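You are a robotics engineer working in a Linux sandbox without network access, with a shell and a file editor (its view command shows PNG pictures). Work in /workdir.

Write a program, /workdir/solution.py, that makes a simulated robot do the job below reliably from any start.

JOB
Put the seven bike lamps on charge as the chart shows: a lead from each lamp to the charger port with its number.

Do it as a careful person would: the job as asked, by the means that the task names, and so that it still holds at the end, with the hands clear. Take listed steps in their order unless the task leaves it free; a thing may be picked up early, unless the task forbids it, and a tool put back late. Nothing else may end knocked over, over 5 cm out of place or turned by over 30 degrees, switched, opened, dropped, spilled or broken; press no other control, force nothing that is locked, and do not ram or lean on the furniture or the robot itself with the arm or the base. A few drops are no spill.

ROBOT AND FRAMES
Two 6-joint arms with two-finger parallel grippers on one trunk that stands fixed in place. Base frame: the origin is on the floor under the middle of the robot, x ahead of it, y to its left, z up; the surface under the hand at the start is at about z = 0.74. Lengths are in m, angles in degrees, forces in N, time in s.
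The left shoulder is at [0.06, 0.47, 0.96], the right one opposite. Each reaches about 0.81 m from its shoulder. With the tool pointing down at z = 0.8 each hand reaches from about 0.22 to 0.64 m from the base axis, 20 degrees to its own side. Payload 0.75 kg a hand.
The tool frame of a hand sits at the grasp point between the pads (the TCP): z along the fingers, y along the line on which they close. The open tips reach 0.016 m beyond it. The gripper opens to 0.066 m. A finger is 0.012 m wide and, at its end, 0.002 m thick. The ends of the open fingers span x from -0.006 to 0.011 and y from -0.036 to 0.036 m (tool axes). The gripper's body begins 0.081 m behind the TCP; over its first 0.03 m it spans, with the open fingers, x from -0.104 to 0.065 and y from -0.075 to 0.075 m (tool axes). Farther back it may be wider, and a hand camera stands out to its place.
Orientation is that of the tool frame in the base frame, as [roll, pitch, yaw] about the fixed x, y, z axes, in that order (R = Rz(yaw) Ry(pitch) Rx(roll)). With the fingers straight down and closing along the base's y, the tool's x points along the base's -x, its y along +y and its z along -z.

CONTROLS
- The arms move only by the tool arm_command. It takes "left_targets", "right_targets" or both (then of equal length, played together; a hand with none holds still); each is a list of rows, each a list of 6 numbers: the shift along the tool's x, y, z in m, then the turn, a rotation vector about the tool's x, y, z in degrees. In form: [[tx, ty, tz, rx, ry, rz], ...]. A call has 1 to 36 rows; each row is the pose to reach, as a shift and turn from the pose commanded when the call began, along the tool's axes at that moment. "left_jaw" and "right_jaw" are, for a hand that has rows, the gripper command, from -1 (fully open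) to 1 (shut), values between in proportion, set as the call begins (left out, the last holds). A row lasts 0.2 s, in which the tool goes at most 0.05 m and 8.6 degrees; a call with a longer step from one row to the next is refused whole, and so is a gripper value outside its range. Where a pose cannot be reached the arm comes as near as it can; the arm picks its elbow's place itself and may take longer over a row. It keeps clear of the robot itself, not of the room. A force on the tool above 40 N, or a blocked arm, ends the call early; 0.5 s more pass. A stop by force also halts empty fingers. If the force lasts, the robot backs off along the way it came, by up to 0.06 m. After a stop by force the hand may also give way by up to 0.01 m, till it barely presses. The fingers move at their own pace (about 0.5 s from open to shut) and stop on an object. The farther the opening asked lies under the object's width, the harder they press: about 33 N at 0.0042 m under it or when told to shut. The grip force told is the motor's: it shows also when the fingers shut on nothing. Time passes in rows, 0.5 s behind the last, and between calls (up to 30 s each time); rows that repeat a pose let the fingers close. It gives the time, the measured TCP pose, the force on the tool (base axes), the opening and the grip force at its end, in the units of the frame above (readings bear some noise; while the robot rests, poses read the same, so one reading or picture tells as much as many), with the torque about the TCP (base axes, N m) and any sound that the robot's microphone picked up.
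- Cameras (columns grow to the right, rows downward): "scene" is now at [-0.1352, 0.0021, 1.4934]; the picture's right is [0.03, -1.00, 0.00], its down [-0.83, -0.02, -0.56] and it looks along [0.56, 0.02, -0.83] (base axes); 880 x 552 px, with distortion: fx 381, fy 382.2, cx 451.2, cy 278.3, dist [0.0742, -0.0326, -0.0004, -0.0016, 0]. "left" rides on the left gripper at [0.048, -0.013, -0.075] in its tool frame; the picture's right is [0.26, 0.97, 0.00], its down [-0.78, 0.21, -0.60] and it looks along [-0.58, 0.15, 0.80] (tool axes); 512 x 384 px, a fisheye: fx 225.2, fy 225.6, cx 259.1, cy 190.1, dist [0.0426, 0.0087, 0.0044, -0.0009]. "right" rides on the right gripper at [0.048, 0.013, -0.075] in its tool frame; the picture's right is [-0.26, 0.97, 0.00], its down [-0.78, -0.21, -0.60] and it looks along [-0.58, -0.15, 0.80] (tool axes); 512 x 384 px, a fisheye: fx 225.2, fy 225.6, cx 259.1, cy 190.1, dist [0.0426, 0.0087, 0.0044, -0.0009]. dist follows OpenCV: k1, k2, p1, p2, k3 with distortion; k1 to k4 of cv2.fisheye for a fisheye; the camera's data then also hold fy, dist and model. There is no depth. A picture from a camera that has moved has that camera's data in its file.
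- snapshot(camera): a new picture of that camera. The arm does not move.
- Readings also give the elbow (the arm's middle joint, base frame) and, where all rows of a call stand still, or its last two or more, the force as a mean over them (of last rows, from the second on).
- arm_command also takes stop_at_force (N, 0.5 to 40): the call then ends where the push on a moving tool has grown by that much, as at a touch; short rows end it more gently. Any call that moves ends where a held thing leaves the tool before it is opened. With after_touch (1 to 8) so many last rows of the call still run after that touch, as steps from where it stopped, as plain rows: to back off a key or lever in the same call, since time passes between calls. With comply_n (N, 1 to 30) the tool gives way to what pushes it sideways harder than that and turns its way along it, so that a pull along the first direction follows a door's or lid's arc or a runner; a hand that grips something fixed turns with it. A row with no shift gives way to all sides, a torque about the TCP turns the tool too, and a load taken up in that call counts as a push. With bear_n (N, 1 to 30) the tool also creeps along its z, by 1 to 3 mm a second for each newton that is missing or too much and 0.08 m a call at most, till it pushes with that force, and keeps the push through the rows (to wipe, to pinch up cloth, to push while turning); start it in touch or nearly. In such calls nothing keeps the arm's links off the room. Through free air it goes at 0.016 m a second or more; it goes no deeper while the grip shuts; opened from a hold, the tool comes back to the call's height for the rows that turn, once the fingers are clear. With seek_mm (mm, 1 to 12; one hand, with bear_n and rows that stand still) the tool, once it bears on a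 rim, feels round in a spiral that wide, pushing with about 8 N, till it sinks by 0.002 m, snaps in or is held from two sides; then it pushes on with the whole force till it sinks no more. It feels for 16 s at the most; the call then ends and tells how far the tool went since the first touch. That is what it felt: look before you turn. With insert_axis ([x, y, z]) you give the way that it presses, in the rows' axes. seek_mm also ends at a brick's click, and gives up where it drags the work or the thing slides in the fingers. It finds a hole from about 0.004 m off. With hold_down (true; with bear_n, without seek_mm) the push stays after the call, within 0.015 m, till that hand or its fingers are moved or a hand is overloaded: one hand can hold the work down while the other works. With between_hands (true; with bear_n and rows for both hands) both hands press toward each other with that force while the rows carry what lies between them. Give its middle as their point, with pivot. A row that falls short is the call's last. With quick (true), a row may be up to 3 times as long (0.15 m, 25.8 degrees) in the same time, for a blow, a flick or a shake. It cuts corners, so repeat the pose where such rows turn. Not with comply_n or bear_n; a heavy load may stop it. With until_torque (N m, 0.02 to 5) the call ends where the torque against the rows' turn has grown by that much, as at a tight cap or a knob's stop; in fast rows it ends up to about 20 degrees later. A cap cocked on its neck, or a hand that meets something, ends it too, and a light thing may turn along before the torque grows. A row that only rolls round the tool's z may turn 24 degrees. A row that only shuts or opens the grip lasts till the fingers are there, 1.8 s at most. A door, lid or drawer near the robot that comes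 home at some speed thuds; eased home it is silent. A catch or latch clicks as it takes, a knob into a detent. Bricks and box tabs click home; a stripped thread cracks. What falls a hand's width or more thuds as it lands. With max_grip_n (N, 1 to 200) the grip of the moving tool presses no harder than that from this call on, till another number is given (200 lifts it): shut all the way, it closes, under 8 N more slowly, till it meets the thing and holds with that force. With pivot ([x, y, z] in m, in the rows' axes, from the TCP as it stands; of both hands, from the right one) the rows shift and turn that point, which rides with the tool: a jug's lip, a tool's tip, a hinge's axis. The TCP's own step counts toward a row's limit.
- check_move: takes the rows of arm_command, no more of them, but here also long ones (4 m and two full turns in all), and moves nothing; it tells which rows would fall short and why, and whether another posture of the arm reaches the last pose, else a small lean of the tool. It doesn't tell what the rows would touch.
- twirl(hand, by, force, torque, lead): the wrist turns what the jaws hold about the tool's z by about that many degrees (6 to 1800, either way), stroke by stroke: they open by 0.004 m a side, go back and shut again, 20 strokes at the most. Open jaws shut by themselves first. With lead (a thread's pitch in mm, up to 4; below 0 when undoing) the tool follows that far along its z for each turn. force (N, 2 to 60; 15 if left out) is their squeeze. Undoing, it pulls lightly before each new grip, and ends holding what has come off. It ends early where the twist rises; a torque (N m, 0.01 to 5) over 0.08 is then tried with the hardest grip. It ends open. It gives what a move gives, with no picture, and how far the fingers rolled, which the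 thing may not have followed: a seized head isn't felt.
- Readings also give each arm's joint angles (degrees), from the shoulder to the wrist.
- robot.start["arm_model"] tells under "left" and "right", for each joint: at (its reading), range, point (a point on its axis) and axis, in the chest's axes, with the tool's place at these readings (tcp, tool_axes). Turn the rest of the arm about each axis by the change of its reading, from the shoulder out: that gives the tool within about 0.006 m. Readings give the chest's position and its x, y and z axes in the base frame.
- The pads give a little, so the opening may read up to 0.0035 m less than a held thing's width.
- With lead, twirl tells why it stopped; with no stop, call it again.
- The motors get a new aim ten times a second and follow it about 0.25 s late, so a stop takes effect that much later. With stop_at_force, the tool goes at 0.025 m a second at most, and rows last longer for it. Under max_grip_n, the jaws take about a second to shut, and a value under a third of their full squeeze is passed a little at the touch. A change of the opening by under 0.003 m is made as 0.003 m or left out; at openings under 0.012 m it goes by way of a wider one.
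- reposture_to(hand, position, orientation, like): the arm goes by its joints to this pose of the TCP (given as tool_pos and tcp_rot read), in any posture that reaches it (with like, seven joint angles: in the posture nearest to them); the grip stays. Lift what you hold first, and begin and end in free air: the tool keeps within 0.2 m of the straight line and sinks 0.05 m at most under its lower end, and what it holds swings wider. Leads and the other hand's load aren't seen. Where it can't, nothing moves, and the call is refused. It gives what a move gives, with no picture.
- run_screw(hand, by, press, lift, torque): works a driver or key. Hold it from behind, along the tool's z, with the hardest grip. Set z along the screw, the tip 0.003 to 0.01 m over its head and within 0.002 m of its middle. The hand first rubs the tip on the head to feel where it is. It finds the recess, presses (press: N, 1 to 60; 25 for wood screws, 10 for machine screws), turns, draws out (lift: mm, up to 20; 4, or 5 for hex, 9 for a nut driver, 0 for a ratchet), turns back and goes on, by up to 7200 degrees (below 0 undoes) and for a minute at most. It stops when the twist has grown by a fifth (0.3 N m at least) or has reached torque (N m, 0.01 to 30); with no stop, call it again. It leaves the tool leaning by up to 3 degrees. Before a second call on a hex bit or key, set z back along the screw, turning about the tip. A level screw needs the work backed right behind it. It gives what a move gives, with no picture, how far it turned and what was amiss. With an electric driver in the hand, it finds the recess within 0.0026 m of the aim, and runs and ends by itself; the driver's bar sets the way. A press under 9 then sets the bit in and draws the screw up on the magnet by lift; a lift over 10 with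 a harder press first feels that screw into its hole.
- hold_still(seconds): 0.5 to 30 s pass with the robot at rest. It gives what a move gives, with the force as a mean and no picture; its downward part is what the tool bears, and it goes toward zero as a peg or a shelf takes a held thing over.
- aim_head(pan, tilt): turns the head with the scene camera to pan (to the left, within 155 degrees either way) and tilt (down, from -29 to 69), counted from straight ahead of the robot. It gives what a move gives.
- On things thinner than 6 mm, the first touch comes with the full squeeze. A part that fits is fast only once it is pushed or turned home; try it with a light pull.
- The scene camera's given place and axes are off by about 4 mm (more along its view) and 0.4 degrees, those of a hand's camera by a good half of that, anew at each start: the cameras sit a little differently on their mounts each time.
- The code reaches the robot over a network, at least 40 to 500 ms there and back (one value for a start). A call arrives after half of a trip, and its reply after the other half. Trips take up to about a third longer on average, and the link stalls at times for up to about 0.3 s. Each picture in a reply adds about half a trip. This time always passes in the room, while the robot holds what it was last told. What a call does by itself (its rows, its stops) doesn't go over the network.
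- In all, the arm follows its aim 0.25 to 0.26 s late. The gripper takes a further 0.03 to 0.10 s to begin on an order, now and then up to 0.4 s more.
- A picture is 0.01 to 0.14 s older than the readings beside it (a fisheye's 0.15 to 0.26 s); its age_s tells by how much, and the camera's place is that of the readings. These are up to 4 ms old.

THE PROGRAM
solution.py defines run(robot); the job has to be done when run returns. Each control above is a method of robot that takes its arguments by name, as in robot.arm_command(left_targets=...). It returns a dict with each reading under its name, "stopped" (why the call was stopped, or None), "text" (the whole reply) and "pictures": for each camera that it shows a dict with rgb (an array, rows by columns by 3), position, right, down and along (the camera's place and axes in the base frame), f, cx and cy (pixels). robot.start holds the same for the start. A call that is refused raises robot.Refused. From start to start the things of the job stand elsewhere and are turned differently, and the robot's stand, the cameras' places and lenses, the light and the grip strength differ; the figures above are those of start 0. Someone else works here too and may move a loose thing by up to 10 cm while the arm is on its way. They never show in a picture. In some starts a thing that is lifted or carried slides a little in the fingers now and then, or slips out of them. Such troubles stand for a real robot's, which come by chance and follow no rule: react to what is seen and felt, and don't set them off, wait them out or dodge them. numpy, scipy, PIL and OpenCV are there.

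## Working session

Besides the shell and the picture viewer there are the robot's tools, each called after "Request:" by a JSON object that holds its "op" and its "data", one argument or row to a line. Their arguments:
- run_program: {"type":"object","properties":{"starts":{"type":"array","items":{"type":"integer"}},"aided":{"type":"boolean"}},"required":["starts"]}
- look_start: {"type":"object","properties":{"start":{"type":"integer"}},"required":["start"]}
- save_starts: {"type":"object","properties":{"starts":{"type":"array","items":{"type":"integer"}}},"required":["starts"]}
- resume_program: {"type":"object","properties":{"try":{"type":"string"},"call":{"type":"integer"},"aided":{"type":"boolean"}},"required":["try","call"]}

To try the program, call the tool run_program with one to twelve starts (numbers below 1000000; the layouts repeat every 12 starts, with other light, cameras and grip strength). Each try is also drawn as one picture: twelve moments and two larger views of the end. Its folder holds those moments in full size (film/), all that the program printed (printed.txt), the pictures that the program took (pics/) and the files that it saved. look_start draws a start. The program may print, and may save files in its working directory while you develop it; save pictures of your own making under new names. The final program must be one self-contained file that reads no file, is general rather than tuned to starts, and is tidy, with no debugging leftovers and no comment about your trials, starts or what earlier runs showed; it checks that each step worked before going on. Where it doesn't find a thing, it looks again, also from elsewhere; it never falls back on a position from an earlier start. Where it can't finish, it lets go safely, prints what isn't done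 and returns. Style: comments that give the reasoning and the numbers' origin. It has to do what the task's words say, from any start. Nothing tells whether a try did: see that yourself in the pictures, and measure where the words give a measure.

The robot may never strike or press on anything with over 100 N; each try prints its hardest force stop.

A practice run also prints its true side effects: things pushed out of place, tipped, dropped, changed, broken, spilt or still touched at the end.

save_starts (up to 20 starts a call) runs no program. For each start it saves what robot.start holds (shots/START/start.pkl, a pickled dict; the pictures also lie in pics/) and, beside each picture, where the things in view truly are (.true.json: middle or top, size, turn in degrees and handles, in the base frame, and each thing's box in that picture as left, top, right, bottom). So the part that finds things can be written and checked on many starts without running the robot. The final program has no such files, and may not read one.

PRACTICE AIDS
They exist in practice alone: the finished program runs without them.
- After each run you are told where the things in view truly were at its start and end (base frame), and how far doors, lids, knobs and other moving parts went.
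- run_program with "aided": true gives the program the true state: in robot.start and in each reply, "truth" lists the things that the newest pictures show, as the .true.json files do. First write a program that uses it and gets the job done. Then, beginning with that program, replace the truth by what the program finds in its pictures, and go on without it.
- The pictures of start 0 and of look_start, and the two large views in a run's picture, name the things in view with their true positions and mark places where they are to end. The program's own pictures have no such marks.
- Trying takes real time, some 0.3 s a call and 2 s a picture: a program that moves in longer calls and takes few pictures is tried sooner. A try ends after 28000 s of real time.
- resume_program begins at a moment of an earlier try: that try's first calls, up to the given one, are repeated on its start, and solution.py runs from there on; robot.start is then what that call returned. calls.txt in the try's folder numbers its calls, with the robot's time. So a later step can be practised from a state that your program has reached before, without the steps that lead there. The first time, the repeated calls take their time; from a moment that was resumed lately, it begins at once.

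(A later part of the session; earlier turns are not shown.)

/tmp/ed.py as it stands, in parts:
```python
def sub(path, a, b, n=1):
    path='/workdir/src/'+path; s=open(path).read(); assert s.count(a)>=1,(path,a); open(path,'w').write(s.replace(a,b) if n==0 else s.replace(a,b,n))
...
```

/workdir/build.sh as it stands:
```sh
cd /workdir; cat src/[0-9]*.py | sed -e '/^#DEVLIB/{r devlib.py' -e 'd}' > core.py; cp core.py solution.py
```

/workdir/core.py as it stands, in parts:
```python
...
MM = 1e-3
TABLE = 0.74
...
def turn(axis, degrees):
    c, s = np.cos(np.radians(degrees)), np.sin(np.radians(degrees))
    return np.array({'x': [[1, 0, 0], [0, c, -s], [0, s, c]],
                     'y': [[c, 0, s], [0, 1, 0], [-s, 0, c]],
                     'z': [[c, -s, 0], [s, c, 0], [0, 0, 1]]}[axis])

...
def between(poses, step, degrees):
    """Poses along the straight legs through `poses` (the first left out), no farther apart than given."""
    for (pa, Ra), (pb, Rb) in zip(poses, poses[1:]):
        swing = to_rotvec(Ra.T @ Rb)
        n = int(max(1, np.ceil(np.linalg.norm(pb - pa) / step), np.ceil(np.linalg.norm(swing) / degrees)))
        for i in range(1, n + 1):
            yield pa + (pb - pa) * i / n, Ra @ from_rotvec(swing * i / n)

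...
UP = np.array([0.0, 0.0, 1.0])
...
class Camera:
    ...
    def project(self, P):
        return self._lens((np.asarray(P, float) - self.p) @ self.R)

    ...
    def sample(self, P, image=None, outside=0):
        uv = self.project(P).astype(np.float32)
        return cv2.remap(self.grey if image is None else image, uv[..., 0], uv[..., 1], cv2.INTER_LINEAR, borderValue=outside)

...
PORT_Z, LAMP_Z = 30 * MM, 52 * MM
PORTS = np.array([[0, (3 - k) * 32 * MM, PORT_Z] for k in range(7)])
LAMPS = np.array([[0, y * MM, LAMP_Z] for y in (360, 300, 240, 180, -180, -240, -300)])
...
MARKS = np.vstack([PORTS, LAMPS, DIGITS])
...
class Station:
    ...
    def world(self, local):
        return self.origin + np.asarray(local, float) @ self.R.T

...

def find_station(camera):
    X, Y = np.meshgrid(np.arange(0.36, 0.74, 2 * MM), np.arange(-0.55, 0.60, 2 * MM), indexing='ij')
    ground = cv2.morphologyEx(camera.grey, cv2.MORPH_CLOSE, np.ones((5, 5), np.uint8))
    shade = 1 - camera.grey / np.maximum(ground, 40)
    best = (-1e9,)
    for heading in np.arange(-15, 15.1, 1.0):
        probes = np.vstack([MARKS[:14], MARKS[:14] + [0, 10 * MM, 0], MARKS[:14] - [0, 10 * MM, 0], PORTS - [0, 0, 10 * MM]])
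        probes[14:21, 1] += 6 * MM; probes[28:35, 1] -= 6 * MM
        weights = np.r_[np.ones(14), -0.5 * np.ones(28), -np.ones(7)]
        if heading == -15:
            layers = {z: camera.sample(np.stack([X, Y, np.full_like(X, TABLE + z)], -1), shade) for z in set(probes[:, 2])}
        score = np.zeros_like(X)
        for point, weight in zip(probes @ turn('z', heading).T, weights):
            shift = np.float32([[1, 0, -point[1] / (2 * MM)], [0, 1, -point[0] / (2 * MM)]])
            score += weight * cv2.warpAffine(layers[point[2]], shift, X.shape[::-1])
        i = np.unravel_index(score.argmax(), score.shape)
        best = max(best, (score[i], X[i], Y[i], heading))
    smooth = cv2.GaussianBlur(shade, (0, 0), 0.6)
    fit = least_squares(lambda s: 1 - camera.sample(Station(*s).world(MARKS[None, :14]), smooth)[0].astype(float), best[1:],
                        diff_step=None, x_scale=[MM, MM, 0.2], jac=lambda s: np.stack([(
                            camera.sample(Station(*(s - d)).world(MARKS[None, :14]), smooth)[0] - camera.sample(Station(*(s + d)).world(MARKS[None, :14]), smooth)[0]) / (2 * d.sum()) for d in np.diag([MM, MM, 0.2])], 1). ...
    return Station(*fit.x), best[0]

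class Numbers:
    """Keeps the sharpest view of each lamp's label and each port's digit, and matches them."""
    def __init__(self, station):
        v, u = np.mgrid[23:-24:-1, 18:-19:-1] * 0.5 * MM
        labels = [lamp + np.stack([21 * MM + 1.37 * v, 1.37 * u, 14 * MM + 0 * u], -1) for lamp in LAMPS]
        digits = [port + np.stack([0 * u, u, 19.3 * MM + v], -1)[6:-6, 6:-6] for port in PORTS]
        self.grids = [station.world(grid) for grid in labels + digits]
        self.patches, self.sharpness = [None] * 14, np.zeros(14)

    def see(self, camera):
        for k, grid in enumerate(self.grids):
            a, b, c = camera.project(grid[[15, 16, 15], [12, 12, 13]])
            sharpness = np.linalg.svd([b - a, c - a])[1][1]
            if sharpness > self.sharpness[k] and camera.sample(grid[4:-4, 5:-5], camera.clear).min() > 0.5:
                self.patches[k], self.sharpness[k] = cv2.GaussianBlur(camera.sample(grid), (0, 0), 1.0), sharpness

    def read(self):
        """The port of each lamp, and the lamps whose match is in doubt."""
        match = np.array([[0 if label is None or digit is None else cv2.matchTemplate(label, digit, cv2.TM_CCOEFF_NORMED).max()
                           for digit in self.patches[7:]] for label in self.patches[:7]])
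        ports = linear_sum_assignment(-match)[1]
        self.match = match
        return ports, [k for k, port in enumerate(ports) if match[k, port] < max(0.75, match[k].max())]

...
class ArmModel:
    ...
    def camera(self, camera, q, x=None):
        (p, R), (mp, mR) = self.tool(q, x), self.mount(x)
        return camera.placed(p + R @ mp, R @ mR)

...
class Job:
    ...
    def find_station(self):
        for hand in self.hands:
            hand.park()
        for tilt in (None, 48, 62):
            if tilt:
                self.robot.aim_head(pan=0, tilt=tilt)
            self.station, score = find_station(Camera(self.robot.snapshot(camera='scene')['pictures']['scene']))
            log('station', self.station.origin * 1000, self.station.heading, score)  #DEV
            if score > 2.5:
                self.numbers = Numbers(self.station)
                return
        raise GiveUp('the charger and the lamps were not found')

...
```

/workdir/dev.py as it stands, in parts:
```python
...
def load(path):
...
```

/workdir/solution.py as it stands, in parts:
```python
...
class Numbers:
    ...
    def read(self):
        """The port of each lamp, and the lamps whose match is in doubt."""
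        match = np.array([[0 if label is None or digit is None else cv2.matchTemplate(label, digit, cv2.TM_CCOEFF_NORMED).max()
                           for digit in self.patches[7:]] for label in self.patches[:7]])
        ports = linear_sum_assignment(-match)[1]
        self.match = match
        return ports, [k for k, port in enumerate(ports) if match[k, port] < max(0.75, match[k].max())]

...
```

```bash
cd /workdir; cat > t11.py <<'EOF'
import pickle, sys, time
import core
from core import *
S = pickle.load(open('data/scenes.pkl','rb'))
def find2(camera):
    step = 2 * MM
    X, Y = np.meshgrid(np.arange(0.36, 0.80, step), np.arange(-0.55, 0.60, step), indexing='ij')
    ground = cv2.morphologyEx(camera.grey, cv2.MORPH_CLOSE, np.ones((5, 5), np.uint8))
    shade = 1 - camera.grey / np.maximum(ground, 40)
    rgb = camera.rgb.astype(np.float32)
    red = np.clip((rgb[..., 0] - rgb[..., 1:].max(2) - 15) / 40, 0, 1)
    across = np.array([0, 1, 0]) * MM
    tops = LAMPS[4:] + [50 * MM, 0, 14 * MM]
    probes = [(shade, 1, MARKS[:14]), (shade, -1, PORTS - [0, 0, 10 * MM])]
    for side in (1, -1):
        probes += [(shade, -0.5, PORTS + 16 * side * across), (shade, -0.5, LAMPS + 10 * side * across), (red, -0.75, tops + 30 * side * across)]
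    probes.append((red, 1.5, tops))
    layers = [weight * camera.sample(np.stack([X, Y, np.full_like(X, TABLE + points[0, 2])], -1), image) for image, weight, points in probes]
    best = (-1e9,); allb = []
    total = np.full_like(X, -9)
    for heading in np.arange(-15, 15.1, 1.0):
        score = sum(cv2.warpAffine(layer, np.float32([[1, 0, -y / step], [0, 1, -x / step]]), X.shape[::-1]) for layer, (_, _, points) in zip(layers, probes) for x, y, _ in points @ turn('z', heading).T)
        i = np.unravel_index(score.argmax(), score.shape)
        best = max(best, (score[i], X[i], Y[i], heading)); total = np.maximum(total, score)
    second = np.where(np.hypot(X - best[1], Y - best[2]) > 0.02, total, -9)
    i = np.unravel_index(second.argmax(), X.shape)
    return best, (second[i], X[i], Y[i])
for k, pic in S.items():
    c = Camera(pic)
    t = time.time(); b, s = find2(c)
    print(k[-12:], '%.1f %.0f %.0f %.0f' % (b[0], b[1]*1e3, b[2]*1e3, b[3]), '| second %.1f %.0f %.0f' % (s[0], s[1]*1e3, s[2]*1e3), '%.1fs' % (time.time() - t))
EOF
python t11.py
```

```text
/015_start48 8.7 524 14 0 | second 5.8 524 74 0.7s
/015_start49 9.1 526 6 0 | second 6.3 546 0 0.5s
/015_start50 9.4 520 12 0 | second 6.3 520 -48 0.6s
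/015_start51 9.8 518 6 0 | second 6.8 538 6 0.6s
/015_start52 8.8 528 12 0 | second 6.4 548 14 0.6s
/015_start53 9.7 524 18 0 | second 6.6 524 78 0.6s
/015_start54 9.1 516 14 0 | second 6.2 538 14 0.6s
/015_start55 8.5 516 10 0 | second 6.0 536 12 0.6s
/015_start56 8.8 504 12 0 | second 6.3 524 12 0.6s
/015_start57 8.7 524 2 1 | second 6.2 544 4 0.7s
/015_start58 10.0 526 8 0 | second 6.7 526 -52 0.7s
/015_start59 9.8 520 4 0 | second 6.6 520 -54 0.7s
/018_start66 9.8 526 16 0 | second 6.7 526 -52 0.6s
/018_start67 9.1 518 6 0 | second 6.2 538 8 0.6s
/018_start68 8.3 522 8 0 | second 5.9 544 8 0.6s
/018_start69 10.0 516 10 0 | second 7.4 536 8 0.6s
/018_start70 9.5 514 10 0 | second 7.1 534 8 0.5s
/018_start71 9.9 516 8 0 | second 6.4 516 72 0.6s
/018_start72 9.8 516 14 0 | second 6.8 536 14 0.6s
/018_start73 8.8 508 6 0 | second 6.3 528 8 0.6s
/018_start74 9.0 518 6 1 | second 6.8 538 6 0.6s
/018_start75 10.4 520 6 0 | second 6.8 520 -54 0.6s
/018_start76 10.3 522 8 0 | second 6.9 522 68 0.6s
/018_start77 10.5 528 10 0 | second 6.9 528 76 0.6s
/019_start78 9.4 522 0 0 | second 6.2 522 -64 0.6s
/019_start79 9.2 524 12 0 | second 6.1 524 -54 0.6s
/019_start80 9.0 524 10 0 | second 6.2 544 10 0.6s
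/019_start81 9.2 518 -4 0 | second 6.7 538 -2 0.5s
/019_start82 8.6 510 12 0 | second 5.5 510 80 0.5s
/019_start83 8.9 530 16 0 | second 6.2 550 12 0.6s
/019_start84 10.0 526 12 0 | second 6.6 526 72 0.6s
/019_start85 9.0 528 16 0 | second 6.4 548 8 0.6s
/019_start86 8.8 518 8 0 | second 6.4 538 8 0.6s
/019_start87 9.4 548 14 0 | second 7.1 568 10 0.6s
/019_start88 9.9 516 10 0 | second 6.6 516 -54 0.5s
/019_start89 11.1 522 12 0 | second 7.2 522 78 0.5s
```

```bash
cd /workdir; ls runs/019_start87; head -20 runs/019_start87/log.txt; python - <<'EOF'
import pickle
from core import *
S = pickle.load(open('data/scenes.pkl','rb'))
ims=[]
for k,xy in (('runs/019_start87',(548,14)),('runs/019_start89',(522,12))):
    key=[q for q in S if q.endswith(k[-11:])][0]
    c=Camera(S[key]); print(c.p, c.R[:,2])
    im=cv2.resize(c.rgb,None,fx=4,fy=4,interpolation=cv2.INTER_CUBIC)
    st=Station(xy[0]/1e3,xy[1]/1e3,0)
    for u,v in c.project(st.world(MARKS[:14])):
        cv2.circle(im,(int(u*4+1.5),int(v*4+1.5)),8,(0,255,0),1)
    uv=c.project(st.world([0,0.03,0.04]))*4
    ims.append(im[int(uv[1])-200:int(uv[1])+200, int(uv[0])-750:int(uv[0])+750])
cv2.imwrite('/tmp/a.png',np.vstack(ims)[...,::-1])
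EOF
```

```text
calls.txt
film
film.png
log.txt
pics
printed.txt
rec000.pkl
solution.py
   3 station [591.2 -55.9 740. ] 0.07588333614911173 5.173594085674267
   5 calibrate right 0
   7 calibrate right 0
   9 calibrate right 0
  11 calibrate right 0
  13 calibrate right 0
  15 calibrate right 0
  17 calibrate right 0
  19 calibrate right 0
  19 Traceback (most recent call last):
  File "solution.py", line 1569, in run
    job.work()
    ~~~~~~~~^^
  File "solution.py", line 1536, in work
    self.survey()
    ~~~~~~~~~~~^^
  File "solution.py", line 961, in survey
    self.calibrate(hand)
    ~~~~~~~~~~~~~~^^^^^^
  File "solution.py", line 925, in calibrate
[-0.1  0.   1.5] [ 0.6  0.1 -0.8]
[-0.1  0.   1.5] [ 0.6  0.1 -0.8]
```

View /tmp/a.png

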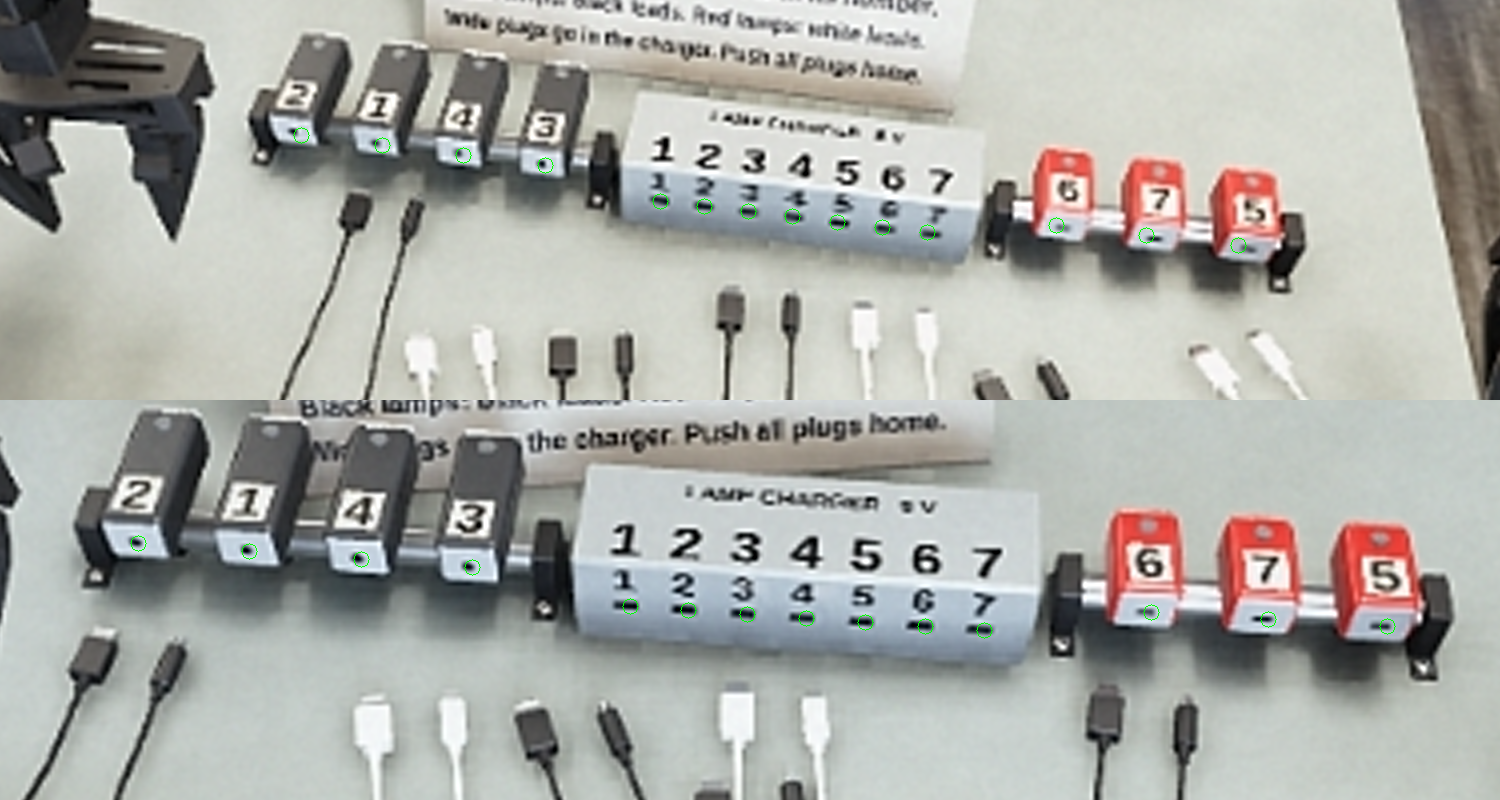

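```bash
cd /workdir; cat src/5_model.py; cat devlib.py; cat dev.py
```

```text
# ---------------------------------------------------------------- arm calibration
class ArmModel:
    SPREAD = np.r_[[1.5, 1.2, 1.5, 3, 2, 3], [2.5] * 3, [0.3] * 3, [5, 5, 1]]
    PLAY = np.array([0.12, 0.1, 0.15, 0.25, 0.25, 0.25])

    def __init__(self, side, start):
        self.side = side
        p, R = read_pose(start, side)
        camera = Camera(start['pictures'][side])
        self.mount_p, self.mount_R = R.T @ (camera.p - p), R.T @ camera.R
        self.x = np.zeros(21)
        self.P = np.diag(np.r_[self.SPREAD, self.PLAY] ** 2)

    def see_fingers(self, raw, gap):
        shift, match = find_mount(raw.placed(self.mount_p, self.mount_R), gap)
        if match > 0.5:
            self.x[6:9] = shift
            self.P[6:9, 6:9] = np.eye(3) * 0.4 ** 2
        return match > 0.5

    def joints_of(self, camera):
        R = camera.R @ self.mount_R.T
        return inverse(self.side, camera.p - R @ self.mount_p, R)

    def tool(self, q, x=None):
        x = self.x if x is None else x
        p, R = forward(self.side, q + x[:6] + x[15:])
        return p + x[12:15] * MM, R

    def mount(self, x=None):
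        x = self.x if x is None else x
        return self.mount_p + x[6:9] * MM, from_rotvec(x[9:12]) @ self.mount_R

    def camera(self, camera, q, x=None):
        (p, R), (mp, mR) = self.tool(q, x), self.mount(x)
        return camera.placed(p + R @ mp, R @ mR)

    def joints_for(self, p, R):
        return inverse(self.side, p - self.x[12:15] * MM, R) - self.x[:6] - self.x[15:]

    def moved(self, keep):
        self.x[15:] *= keep
        self.P[15:] *= keep
        self.P[:, 15:] *= keep
        self.P[15:, 15:] += np.diag(self.PLAY ** 2) * (1 - keep ** 2)

    def linearise(self, predict, x):
        base = predict(x)
        return base, np.stack([(predict(x + d) - base) / 0.01 for d in np.eye(21) * 0.01], -1)

    def update(self, predict, seen, noise):
        x, weight = self.x.copy(), np.ones(len(seen))
        for i in range(5):
            base, J = self.linearise(predict, x)
            if i > 1:
                weight = 1 / (1 + (np.linalg.norm(seen - base, axis=1) / (2.5 * noise)) ** 2)
            H = J.reshape(-1, 21)
            K = np.linalg.solve(H @ self.P @ H.T + np.diag(np.repeat(noise ** 2 / weight, 2)), H @ self.P).T
            x = self.x + K @ ((seen - base).ravel() + H @ (x - self.x))
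        return x, self.P - K @ H @ self.P, np.linalg.norm(seen - predict(x), axis=1)

    def register(self, raw, q, station, skip=(), least=1):
        use = np.array([i for i in range(len(MARKS)) if i not in skip])
        points = station.world(MARKS[use])
        base, J = self.linearise(lambda x: self.camera(raw, q, x).project(points), self.x)
        rough = np.sqrt(np.einsum('nai,ij,naj->n', J, self.P, J)).min() > 6
        found = dark_marks(self.camera(raw, q), station, 0.04 if rough else 0.006)
        if len(found) < least:
            return []
        fits = (np.abs(found[None, :, 2:] - MARK_SIZE[use, None]) < MARK_SIZE[use, None] * (0.4 if rough else 0.2) + 1.6 * MM).all(2)
        best = (0, [])
        spread = np.einsum('nai,ij,mbj->namb', J, self.P, J)
        for i, j in zip(*np.nonzero(fits)):
            pairs, cost = self._grow(i, j, base, spread, found[:, :2], fits, 1.0 if rough else 0.35)
            best = max(best, (len(pairs) - cost / 14, pairs))
        if len(best[1]) < least:
            return []
        i, j = np.array(best[1]).T
        noise = np.where(use[i] >= 14, 0.4, 0.2)
        x, P, miss = self.update(lambda x: self.camera(raw, q, x).project(points[i]), found[j, :2], noise)
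        good = miss < 4 * noise
        if good.sum() < max(least, 0.6 * len(i)):
            return []
        self.x, self.P = x, (P + P.T) / 2
        return sorted(use[i[good]].tolist())

    @staticmethod
    def _grow(i, j, base, spread, seen, fits, noise):
        n = len(base)
        at, C, fits = base.copy(), spread.reshape(2 * n, 2 * n).copy(), fits.copy()
        pairs, cost = [], 0.0
        while True:
            S = C.reshape(n, 2, n, 2)[np.arange(n), :, np.arange(n)] + noise ** 2 * np.eye(2)
            gap = seen[None] - at[:, None]
            d2 = np.einsum('nma,nab,nmb->nm', gap, np.linalg.inv(S), gap)
            if pairs:
                rank = np.where(fits & (d2 < 12), d2 + np.log(np.linalg.det(S))[:, None], np.inf)
                i, j = np.unravel_index(rank.argmin(), rank.shape)
                if np.isinf(rank[i, j]):
                    return pairs, cost
            elif d2[i, j] > 20:
                return [], 0.0
            K = C[:, 2 * i:2 * i + 2] @ np.linalg.inv(S[i])
            at, C = at + (K @ gap[i, j]).reshape(n, 2), C - K @ C[2 * i:2 * i + 2]
            fits[i], fits[:, j] = False, False
            pairs.append((i, j))
            cost += d2[i, j]

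def read_pose(reply, side):
    return np.array(reply[side + '_tool_pos'], float), Rotation.from_euler('xyz', reply[side + '_tcp_rot'], degrees=True).as_matrix()


import os, pickle, time, sys
np.set_printoptions(precision=1, suppress=True, linewidth=220)
class dev:
    class Stop(BaseException): pass
    T0, rec, file = time.time(), None, None
    real = staticmethod(lambda: int(time.time() - dev.T0))
    @staticmethod
    def start_number():
        try: return int(os.getcwd().split('start')[-1])
        except ValueError: return 0
    @staticmethod
    def begin(robot):
        try: dev.file = open('log.txt', 'w')
        except OSError: return robot
        dev.rec = dev.Recorder(robot); return dev.rec
    class Recorder:
        def __init__(s, robot):
            s.robot, s.n, s.start, s.Refused = robot, 0, robot.start, robot.Refused; s.put(('start', {}, s.start, 0))
        def put(s, e):
            with open('rec%03d.pkl' % (s.n // 80), 'ab') as f: pickle.dump(e, f)
        def __getattr__(s, name):
            def call(**k):
                t = time.time(); s.n += 1
                try: r = getattr(s.robot, name)(**k)
                except s.Refused as x: s.put((name, k, str(x), 0)); raise
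                s.put((name, k, r, time.time() - t)); return r
            return call
def log(*a):
    if dev.file: print('%4d' % dev.rec.n, *a, file=dev.file, flush=True)
"""Development only: records every call and reply, and can replay an earlier record up to a call."""
import pickle, time
class Stop(BaseException): pass
def load(path):
    out=[]
    import glob
    for name in sorted(glob.glob(path+'/rec*.pkl')):
        with open(name,'rb') as f:
            while True:
                try: out.append(pickle.load(f))
                except Exception: break
    return out
class Refused(Exception): pass
class Recorder:
    def __init__(s,robot,replay=None,upto=10**9,save=True):
        s.robot=robot; s.old=load(replay) if replay else None; s.upto=upto if replay else 0; s.n=0; s.k=0
        s.Refused=robot.Refused if robot else Refused
        s.start=s.old[0][2] if replay else robot.start
        s.f=open('rec.pkl','wb') if save else None; s.put(('start',{},s.start,0))
    def put(s,e):
        if s.f: pickle.dump(e,s.f); s.f.flush()
    def __getattr__(s,name):
        def call(**k):
            if s.n<s.upto:
                s.k+=1
                if s.k>=len(s.old): raise Stop()
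                e=s.old[s.k]
                if e[0]!=name: print('REPLAY MISMATCH',s.k,name,e[0]); raise Stop()
                s.put(e); s.n+=1
                if isinstance(e[2],str): raise s.Refused(e[2])
                return e[2]
            if s.robot is None: raise Stop()
            t=time.time(); s.n+=1
            try: r=getattr(s.robot,name)(**k)
            except s.Refused as x:
                s.put((name,k,str(x),0)); raise
            s.put((name,k,r,time.time()-t)); return r
        return call

import numpy as np
np.set_printoptions(precision=1,suppress=True,linewidth=220)
REC=[None]; LOG=[None]
def log(*a):
    if LOG[0] is None: return
    r=REC[0]; print('%4d'%(r.n if r else 0),*a,file=LOG[0],flush=True)
def begin(robot,**k):
    LOG[0]=open('log.txt','w'); REC[0]=Recorder(robot,**k); return REC[0]
T0=time.time()
def real(): return int(time.time()-T0)
def start_number():
    import os
    try: return int(os.getcwd().split('start')[-1])
    except ValueError: return 0
```

Request:
{"op": "save_starts", "data": {
  "starts": [87]
}}

```text
shots/87: start.pkl, pics/000_scene.true.json, pics/000_right.true.json, pics/000_left.true.json
```

```bash
cd /workdir; python - <<'EOF'
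import json
t=json.load(open('shots/87/pics/000_scene.true.json'))
print(type(t))
for e in (t if isinstance(t,list) else t.get('things',t)):
    print(str(e)[:260])
EOF
```

```text
<class 'dict'>
{'name': 'black charging lead', 'centre': [0.377, 0.302, 0.742], 'corners': [[0.474, 0.283, 0.746], [0.473, 0.325, 0.745], [0.3, 0.318, 0.742], [0.3, 0.282, 0.742]], 'top_z': 0.746, 'box': [360, 237, 393, 292]}
{'name': 'wide flat plug', 'centre': [0.493, 0.325, 0.745], 'size': [0.018, 0.01, 0.045], 'yaw': -89.0, 'tilt': 90, 'foot_top_z': [0.74, 0.75], 'box': [375, 225, 384, 237]}
{'name': 'round plug', 'centre': [0.495, 0.283, 0.746], 'size': [0.012, 0.011, 0.046], 'yaw': -89.0, 'tilt': 90, 'foot_top_z': [0.74, 0.751], 'box': [390, 227, 397, 239]}
{'name': 'black charging lead', 'centre': [0.281, 0.108, 0.742], 'corners': [[0.379, 0.107, 0.746], [0.371, 0.148, 0.745], [0.202, 0.109, 0.742], [0.209, 0.074, 0.742]], 'top_z': 0.746, 'box': [429, 274, 452, 329]}
{'name': 'wide flat plug', 'centre': [0.391, 0.152, 0.745], 'size': [0.018, 0.01, 0.045], 'yaw': -78.0, 'tilt': 90, 'foot_top_z': [0.74, 0.75], 'box': [428, 261, 435, 275]}
{'name': 'round plug', 'centre': [0.4, 0.111, 0.746], 'size': [0.012, 0.011, 0.046], 'yaw': -78.0, 'tilt': 90, 'foot_top_z': [0.74, 0.751], 'box': [445, 260, 449, 274]}
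{'name': 'black charging lead', 'centre': [0.333, 0.013, 0.742], 'corners': [[0.432, 0.001, 0.746], [0.428, 0.042, 0.745], [0.255, 0.024, 0.742], [0.258, -0.012, 0.742]], 'top_z': 0.746, 'box': [468, 262, 490, 323]}
{'name': 'wide flat plug', 'centre': [0.448, 0.044, 0.745], 'size': [0.018, 0.01, 0.045], 'yaw': -85.0, 'tilt': 90, 'foot_top_z': [0.74, 0.75], 'box': [469, 250, 477, 263]}
{'name': 'round plug', 'centre': [0.452, 0.002, 0.746], 'size': [0.012, 0.011, 0.046], 'yaw': -85.0, 'tilt': 90, 'foot_top_z': [0.74, 0.751], 'box': [486, 251, 491, 264]}
{'name': 'black charging lead', 'centre': [0.308, -0.205, 0.742], 'corners': [[0.405, -0.184, 0.746], [0.387, -0.146, 0.745], [0.231, -0.222, 0.742], [0.245, -0.254, 0.742]], 'top_z': 0.746, 'box': [542, 282, 590, 347]}
{'name': 'wide flat plug', 'centre': [0.406, -0.137, 0.745], 'size': [0.018, 0.01, 0.045], 'yaw': -65.0, 'tilt': 90, 'foot_top_z': [0.74, 0.75], 'box': [534, 271, 545, 285]}
{'name': 'round plug', 'centre': [0.423, -0.175, 0.746], 'size': [0.012, 0.011, 0.046], 'yaw': -65.0, 'tilt': 90, 'foot_top_z': [0.74, 0.751], 'box': [550, 267, 559, 282]}
{'name': 'white charging lead', 'centre': [0.272, 0.184, 0.742], 'corners': [[0.37, 0.199, 0.744], [0.355, 0.238, 0.745], [0.194, 0.173, 0.742], [0.206, 0.14, 0.742]], 'top_z': 0.745, 'box': [396, 272, 424, 325]}
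{'name': 'wide flat plug', 'centre': [0.374, 0.245, 0.745], 'size': [0.018, 0.01, 0.045], 'yaw': -69.0, 'tilt': 90, 'foot_top_z': [0.74, 0.75], 'box': [392, 262, 400, 275]}
{'name': 'small flat plug', 'centre': [0.388, 0.205, 0.744], 'size': [0.013, 0.009, 0.042], 'yaw': -69.0, 'tilt': 90, 'foot_top_z': [0.74, 0.749], 'box': [409, 260, 415, 272]}
{'name': 'white charging lead', 'centre': [0.335, -0.083, 0.742], 'corners': [[0.434, -0.093, 0.744], [0.429, -0.051, 0.745], [0.257, -0.075, 0.742], [0.261, -0.11, 0.742]], 'top_z': 0.745, 'box': [506, 267, 530, 329]}
```

```bash
cd /workdir; cat >> t11.py <<'EOF'
print()
res=[]
for k, pic in S.items():
    camera = Camera(pic)
    best = find2(camera)[0]
    ground = cv2.morphologyEx(camera.grey, cv2.MORPH_CLOSE, np.ones((5, 5), np.uint8))
    shade = 1 - camera.grey / np.maximum(ground, 40)
    smooth = cv2.GaussianBlur(shade, (0, 0), 0.7)
    def val(s):
        st = Station(*s[:3]); mid = st.world([0, 0, PORT_Z]); pts = st.world(MARKS[None, :14])
        return camera.sample(mid + (pts - mid) * (1 + s[3]), smooth)[0].astype(float)
    out = []
    for sc in (-0.02, 0, 0.02):
        D = np.diag([MM, MM, 0.2, 0.003])
        fit = least_squares(lambda s: 1 - val(s), [*best[1:], sc], x_scale=D.diagonal(), jac=lambda s: np.stack([(val(s - d) - val(s + d)) / (2 * d.sum()) for d in D], 1))
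        out.append((fit.cost, fit.x))
    x = min(out, key=lambda o: o[0])[1]
    res.append(x * [1e3, 1e3, 1, 100])
res = np.array(res); np.set_printoptions(precision=2)
print(res[np.argsort(res[:, 0])])
print(res.mean(0), res.std(0)); print(np.corrcoef(res.T)); print(np.polyfit(res[:, 3], res[:, 0], 1))
EOF
python t11.py | tail -44
```

```text
/019_start89 11.1 522 12 0 | second 7.2 522 78 0.6s

[[503.92  10.62   0.14   0.06]
 [507.43   6.69  -0.17  -0.39]
 [508.92  14.81  -0.39  -0.88]
 [512.79   6.71   0.37  -0.3 ]
 [515.62  13.37  -0.28  -0.37]
 [515.68   7.83  -0.09  -1.14]
 [515.88  14.37   0.01  -0.34]
 [516.09  15.    -0.27   0.45]
 [516.29  10.71   0.03   0.32]
 [516.85   6.57   0.57  -0.72]
 [516.86  10.99  -0.23   0.15]
 [517.37   6.29   0.77  -0.88]
 [517.39   6.94   0.06  -0.37]
 [518.46   6.46   0.31  -0.16]
 [518.62  -3.12   0.03   0.01]
 [518.91   6.54   0.29   0.32]
 [519.43   9.06   0.25  -0.24]
 [519.68  14.3    0.13   0.04]
 [521.54   1.98   0.37  -0.71]
 [522.29   6.95  -0.05   0.83]
 [522.41  14.06  -0.04   0.07]
 [522.87   7.03  -0.08   0.15]
 [522.88  10.28   0.03   0.19]
 [523.26  14.15  -0.24   0.57]
 [523.7    3.94   0.49  -0.01]
 [524.14   9.31  -0.12   0.12]
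 [524.41  15.53   0.08   0.83]
 [525.43  14.83  -0.15  -0.31]
 [525.81   5.62  -0.18   1.3 ]
 [526.64   8.8    0.4    0.  ]
 [526.88  10.69  -0.49   0.87]
 [527.2   13.28  -0.07  -0.15]
 [527.91   7.59   0.48   1.15]
 [528.6   14.54   0.21   1.39]
 [529.97  15.63  -0.12   1.64]
 [547.73  13.69  -0.57   1.95]]
[520.83   9.78   0.04   0.15] [7.44 4.3  0.3  0.71]
[[ 1.    0.18 -0.19  0.69]
 [ 0.18  1.   -0.47  0.28]
 [-0.19 -0.47  1.   -0.32]
 [ 0.69  0.28 -0.32  1.  ]]
[  7.19 519.74]
```

```bash
cd /workdir; cat ed.py; cat > /tmp/e.py <<'EOF'
from ed import *
between(S, 'def find_station(camera):', 'class Numbers:', '''def find_station(camera):
    """The station in the scene camera's picture, and a score: 8 to 11 when it is seen, under 7.5 for any other place."""
    step, across = 2 * MM, np.array([0, MM, 0])
    X, Y = np.meshgrid(np.arange(0.36, 0.80, step), np.arange(-0.55, 0.60, step), indexing='ij')
    ground = cv2.morphologyEx(camera.grey, cv2.MORPH_CLOSE, np.ones((5, 5), np.uint8))
    shade = 1 - camera.grey / np.maximum(ground, 40)
    rgb = camera.rgb.astype(np.float32)
    red = np.clip((rgb[..., 0] - rgb[..., 1:].max(2) - 15) / 40, 0, 1)
    # Dark sockets with light between them; the red lamps' tops tell that row from the rows of print near it.
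    tops = LAMPS[4:] + [50 * MM, 0, 14 * MM]
    probes = [(shade, 1, PORTS), (shade, 1, LAMPS), (shade, -1, PORTS - 10 * MM * UP), (red, 1.5, tops)]
    for side in (across, -across):
        probes += [(shade, -0.5, PORTS + 16 * side), (shade, -0.5, LAMPS + 10 * side), (red, -0.75, tops + 30 * side)]
    layers = [(weight * camera.sample(np.stack([X, Y, np.full_like(X, TABLE + points[0, 2])], -1), image), points) for image, weight, points in probes]
    best = (-np.inf,)
    for heading in np.arange(-15, 15.1, 1.0):
        score = sum(cv2.warpAffine(layer, np.float32([[1, 0, -y / step], [0, 1, -x / step]]), X.shape[::-1])
                    for layer, points in layers for x, y, _ in points @ turn('z', heading).T)
        i = np.unravel_index(score.argmax(), score.shape)
        best = max(best, (score[i], X[i], Y[i], heading))

    smooth, steps = cv2.GaussianBlur(shade, (0, 0), 0.7), np.array([MM, MM, 0.2, 0.003])
    def lightness(s):
        return 1 - camera.sample(Station(*s[:3]).world(PORTS[3] + (MARKS[None, :14] - PORTS[3]) * s[3]), smooth)[0].astype(float)
    def slopes(s):
        return np.stack([(lightness(s + d) - lightness(s - d)) / (2 * d.sum()) for d in np.diag(steps)], 1)
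    x, y, heading, scale = min((least_squares(lightness, [*best[1:], scale], slopes, x_scale=steps) for scale in (0.98, 1, 1.02)), key=lambda fit: fit.cost).x
    # A row that looks too long is nearer than the camera's given tilt makes it.
    return Station(*(camera.p[:2] + ([x, y] - camera.p[:2]) / scale), heading), best[0]

''')
sub(J, 'if score > 2.5:', 'if score > 6:')
sub(M, '[0.3] * 3, [5, 5, 1]]', '[0.3] * 3, [6, 5, 1]]')
EOF
python /tmp/e.py 2>&1 || PYTHONPATH=/workdir python /tmp/e.py; sh build.sh; python - <<'EOF'
import pickle
from core import *
S = pickle.load(open('data/scenes.pkl','rb'))
r=np.array([np.r_[s.origin[:2]*1e3,s.heading,c] for s,c in (find_station(Camera(p)) for p in S.values())])
print(r.mean(0),r.std(0),r.min(0),r.max(0))
EOF
grep -n "def find_station" -A3 src/3_station.py; grep -n "class Numbers" -B3 src/3_station.py
```

```text
def sub(path, a, b, n=1):
    path='/workdir/src/'+path; s=open(path).read(); assert s.count(a)>=1,(path,a); open(path,'w').write(s.replace(a,b) if n==0 else s.replace(a,b,n))
def between(path, a, b, new):
    path='/workdir/src/'+path; s=open(path).read(); i=s.index(a); j=s.index(b,i) if b else len(s); open(path,'w').write(s[:i]+new+s[j:])
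G,O,S,P,M,H,T,J='1_geometry.py','2_outlines.py','3_station.py','4_plugs.py','5_model.py','6_hand.py','7_track.py','8_job.py'
[521.3   9.7   0.   11.4] [10.8  4.3  0.3  1.3] [503.2  -3.5  -0.8   9.2] [576.   15.3   0.8  14.5]
44:def find_station(camera):
45-    """The station in the scene camera's picture, and a score: 8 to 11 when it is seen, under 7.5 for any other place."""
46-    step, across = 2 * MM, np.array([0, MM, 0])
47-    X, Y = np.meshgrid(np.arange(0.36, 0.80, step), np.arange(-0.55, 0.60, step), indexing='ij')
71-    # A row that looks too long is nearer than the camera's given tilt makes it.
72-    return Station(*(camera.p[:2] + ([x, y] - camera.p[:2]) / scale), heading), best[0]
73-
74:class Numbers:
```

```bash
cd /workdir; cat > /tmp/e.py <<'EOF'
from ed import *
sub(S, '''    for heading in np.arange(-15, 15.1, 1.0):
        score = sum(cv2.warpAffine(layer, np.float32([[1, 0, -y / step], [0, 1, -x / step]]), X.shape[::-1])
                    for layer, points in layers for x, y, _ in points @ turn('z', heading).T)
        i = np.unravel_index(score.argmax(), score.shape)
        best = max(best, (score[i], X[i], Y[i], heading))
''', '''    for heading, scale in itertools.product(np.arange(-15, 15.1, 1.0), (0.97, 0.985, 1, 1.015, 1.03)):
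        score = sum(cv2.warpAffine(layer, np.float32([[1, 0, -y / step], [0, 1, -x / step]]), X.shape[::-1])
                    for layer, points in layers for x, y, _ in scale * points @ turn('z', heading).T)
        i = np.unravel_index(score.argmax(), score.shape)
        best = max(best, (score[i], X[i], Y[i], heading, scale))
''')
sub(S, "min((least_squares(lightness, [*best[1:], scale], slopes, x_scale=steps) for scale in (0.98, 1, 1.02)), key=lambda fit: fit.cost).x", "least_squares(lightness, best[1:], slopes, x_scale=steps).x")
sub(S, "    return Station(*(camera.p[:2] + ([x, y]", "    global SECOND; SECOND = np.where(np.hypot(X - best[1], Y - best[2]) > 0.03, total, -9).max()  #DEV\n    return Station(*(camera.p[:2] + ([x, y]")
sub(S, "        best = max(best, (score[i], X[i], Y[i], heading, scale))\n", "        best = max(best, (score[i], X[i], Y[i], heading, scale))\n        total = np.maximum(total, score)  #DEV\n")
sub(S, "    best = (-np.inf,)\n", "    best = (-np.inf,)\n    total = -9  #DEV\n")
EOF
PYTHONPATH=/workdir python /tmp/e.py; sh build.sh; time python - <<'EOF'
import pickle, core
from core import *
S = pickle.load(open('data/scenes.pkl','rb'))
r=np.array([np.r_[s.origin[:2]*1e3,s.heading,c,core.SECOND] for s,c in (find_station(Camera(p)) for p in S.values())])
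print(r.mean(0),r.std(0),r.min(0),r.max(0)); print(r[:,3:].T)
EOF
```

```text
[519.9   9.7   0.   11.6   7.8] [5.4 4.3 0.3 1.2 0.9] [503.3  -2.7  -0.5   9.4   6.3] [534.7  16.1   0.8  14.5  10.1]
[[10.7 11.  11.9 12.4 10.4 12.9 10.7  9.6 10.4 10.  11.9 12.8 12.5 11.5 10.  13.1 11.9 12.2 12.3 10.9 10.4 12.7 14.  11.8 11.2 11.7 10.6 12.   9.4 11.6 12.6 11.2  9.8 11.9 13.3 14.5]
 [ 7.3  7.3  7.6  8.6  7.   9.1  7.   6.3  6.7  6.5  7.9  9.3  8.1  7.6  6.5  8.8  8.   8.   8.3  7.2  6.7  8.6  9.4  7.9  7.9  7.5  7.1  8.1  6.3  7.6  8.7  7.5  6.6  7.6  9.1 10.1]]
real	1m36.695s
user	2m52.944s
sys	0m12.653s
```

```bash
cd /workdir; sed -i '/SECOND/d; /total = -9  #DEV/d; /total = np.maximum(total, score)  #DEV/d' src/3_station.py; sed -i 's/and a score: 8 to 11 when it is seen, under 7.5 for any other place/and a score, which is 9 to 15 with all of it in view/' src/3_station.py; sh build.sh; cat core.py exp6.py > solution.py; cat fuzz.py
```

```text
"""Kinematic mock robot + random perception, to shake coding errors out of the control flow."""
import sys, time, pickle, importlib.util, collections; sys.path.insert(0,'/workdir')
import numpy as np, dev
from scipy.spatial.transform import Rotation
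spec=importlib.util.spec_from_file_location('sol',sys.argv[3] if len(sys.argv)>3 else '/workdir/solution.py'); m=importlib.util.module_from_spec(spec); spec.loader.exec_module(m)
start=pickle.load(open('/workdir/shots/0/start.pkl','rb'))
class Mock:
    Refused=dev.Refused
    def __init__(s,rng,bad):
        s.start=start; s.rng=rng; s.bad=bad; s.r={k:v for k,v in start.items() if k!='pictures'}; s.r['time']=0; s.pose={h:m.read_pose(start,h) for h in ('left','right')}; s.kind=None; s.n=0
    def arm_command(s,**k):
        h='left' if 'left_targets' in k else 'right'; rows=np.array(k[h+'_targets']); assert 1<=len(rows)<=36 and np.isfinite(rows).all()
        prev=np.zeros(6)
        for row in rows:
            assert np.linalg.norm(row[:3]-prev[:3])<=0.05 and np.linalg.norm(m.to_rotvec(m.from_rotvec(prev[3:]).T@m.from_rotvec(row[3:])))<=8.6; prev=row
        p,R=s.pose[h]; p,R=p+R@rows[-1,:3],R@m.from_rotvec(rows[-1,3:]); r=dict(s.r); r.pop('heard',None); r['stopped']=None; s.n+=1
        if h+'_jaw' in k:
            j=k[h+'_jaw']; assert -1<=j<=1; g=(1-j)/2*0.066
            if g==0: g=s.kind.width-0.0012 if s.rng.random()>s.bad*.5 else s.rng.choice([0,0.0024,s.kind.height-0.0012,0.0105,s.kind.width+0.001,0.025])
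            r[h+'_finger_gap']=g
        elif 0<r[h+'_finger_gap']<0.0175 and s.rng.random()<s.bad*.03: r[h+'_finger_gap']=0; r['stopped']='slip'
        if 'bear_n' in k and 'seek_mm' not in k:
            if s.rng.random()>s.bad: p=p+[0.006,-0.0015*(1 if h=='left' else -1),0]
        elif 'seek_mm' in k:
            if s.rng.random()>s.bad*.5: p=p+[0.008,-0.002*(1 if h=='left' else -1),0]; r['stopped']='sank'
            if s.rng.random()>s.bad*1.5: r['heard']='snap'; r['stopped']='sank'
        elif 'stop_at_force' in k: r['stopped']='force'; p,R=s.pose[h]
        elif sys._getframe(4).f_code.co_name=='press' and sys._getframe(4).f_locals['direction'][0]>=0 and len(rows)>8:
            p,R=s.pose[h]; p=p+[0.004,0,0]; r['stopped']='blocked'
            if s.rng.random()>s.bad*1.8: r['heard']='snap'
        r['text']='out of reach row 1' if s.rng.random()<s.bad*.02 else ''
        s.pose[h]=p,R; r[h+'_tool_pos']=p.tolist(); r[h+'_tcp_rot']=Rotation.from_matrix(R).as_euler('xyz',degrees=True).tolist(); r['time']+=0.2*len(rows)+.7; s.r=r
        return r
    def snapshot(s,camera): return {'pictures':start['pictures']}
    def aim_head(s,**k): return s.r
RAW=m.Camera(start['pictures']['left'])
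def trial(seed):
    rng=np.random.default_rng(seed); bad=[0,0.2,0.5][seed%3]; robot=Mock(rng,bad)
    def look(s,station,skip=(),least=1):
        p,R=s.pose(); s.marks=list(range(10)); return RAW.placed(p+R@s.model.mount_p,R@s.model.mount_R)
    m.Hand.look=look
    J=m.Job
    def survey(s):
        s.ports=np.array([1,0,3,2,5,6,4]); s.leads=[]
        for w,y in zip((0,1,0,0,1,0,1),(.35,.24,.14,.04,-.06,-.15,-.27)):
            x,h=rng.uniform(.39,.49),rng.uniform(-35,35)
            a,b=m.Plug(m.WHITE_WIDE if w else m.BLACK_WIDE,np.array([x,y,h])),m.Plug(m.SMALL if w else m.ROUND,np.array([x,y-.04,h])); a.partner,b.partner=b,a; s.leads.append((a,b))
    def find_station(s): s.station=m.Station(.52,.01,0); s.numbers=m.Numbers(s.station)
    def locate(s,plug):
        robot.kind=plug.kind; s.from_above(min(plug.place[0],.46),plug.place[1],.19)
        if plug.dragged: plug.place=plug.place+rng.normal(size=3)*[.01,.02,20+80*bad]; plug.place[0]=min(plug.place[0],.49); plug.place[2]=m.wrap(plug.place[2]); plug.dragged=False
        return rng.random()>bad*.05
    J.survey,J.find_station,J.locate=survey,find_station,locate
    def fit_plug(camera,kind,pose,guess,spread,rounds=7): robot.kind=kind; return np.array(guess,float),0.9 if rng.random()>bad*.3 else 0.3
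    m.fit_plug=fit_plug; m.clutter=lambda c:np.zeros_like(c.grey)
    if hasattr(m,'dev'): m.dev.begin=lambda r:r
    if len(sys.argv)>4: m.log=lambda *a: print(*a) if str(a[0])[:4] in ('plan','ROOM','== c','-- s','spot','PUT ') else None
    m.run(robot); print('seed',seed,'bad',bad,'calls',robot.n,'sim %.0f'%robot.r['time'])
for seed in range(int(sys.argv[1]),int(sys.argv[2])):
    t=time.time(); trial(seed); print('  cpu %.0f'%(time.time()-t))
```

```bash
cd /workdir; timeout 500 python fuzz.py 0 1 2>&1 | tail -20; cat > /tmp/f.py <<'EOF'
import re
s=open('/workdir/fuzz.py').read().replace("('plan','ROOM',","('HOIS','NORE','GIVE','plan','ROOM',")
open('/workdir/fuzz.py','w').write(s)
EOF
python /tmp/f.py; timeout 300 python fuzz.py 3 4 solution.py v 2>&1 | tail -20;  timeout 300 python fuzz.py 6 7 solution.py v 2>&1 | tail -20
```

```text
Not done: lamp 1, 2, 3, 4, 5, 6, 7 not on charge.
sim 123 {'seek': False} real 0
seed 0 bad 0 calls 60 sim 123
  cpu 0
HOIST white wide cost 1.9 swing 0.0 landing [405. 465.] to [405. 510.   0.]
HOIST round cost 1.6 swing 0.07 landing [ 405. -148.] to [ 405. -192.    0.]
HOIST small flat cost 4.7 swing 0.13 landing [405. -58.] to [ 405. -102.    0.]
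HOIST black wide cost 1.1 swing 0.0 landing [405. 308.] to [405. 352.   0.]
Not done: lamp 1, 2, 3, 4, 5, 6, 7 not on charge.
sim 123 {'seek': False} real 0
seed 3 bad 0 calls 60 sim 124
  cpu 0
HOIST white wide cost 1.7 swing 0.0 landing [405. 465.] to [405. 510.   0.]
HOIST round cost 1.8 swing 0.07 landing [ 405. -148.] to [ 405. -192.    0.]
HOIST small flat cost 4.7 swing 0.13 landing [405. -58.] to [ 405. -102.    0.]
HOIST black wide cost 1.0 swing 0.0 landing [405. 308.] to [405. 352.   0.]
Not done: lamp 1, 2, 3, 4, 5, 6, 7 not on charge.
sim 123 {'seek': False} real 0
seed 6 bad 0 calls 60 sim 123
  cpu 0
```

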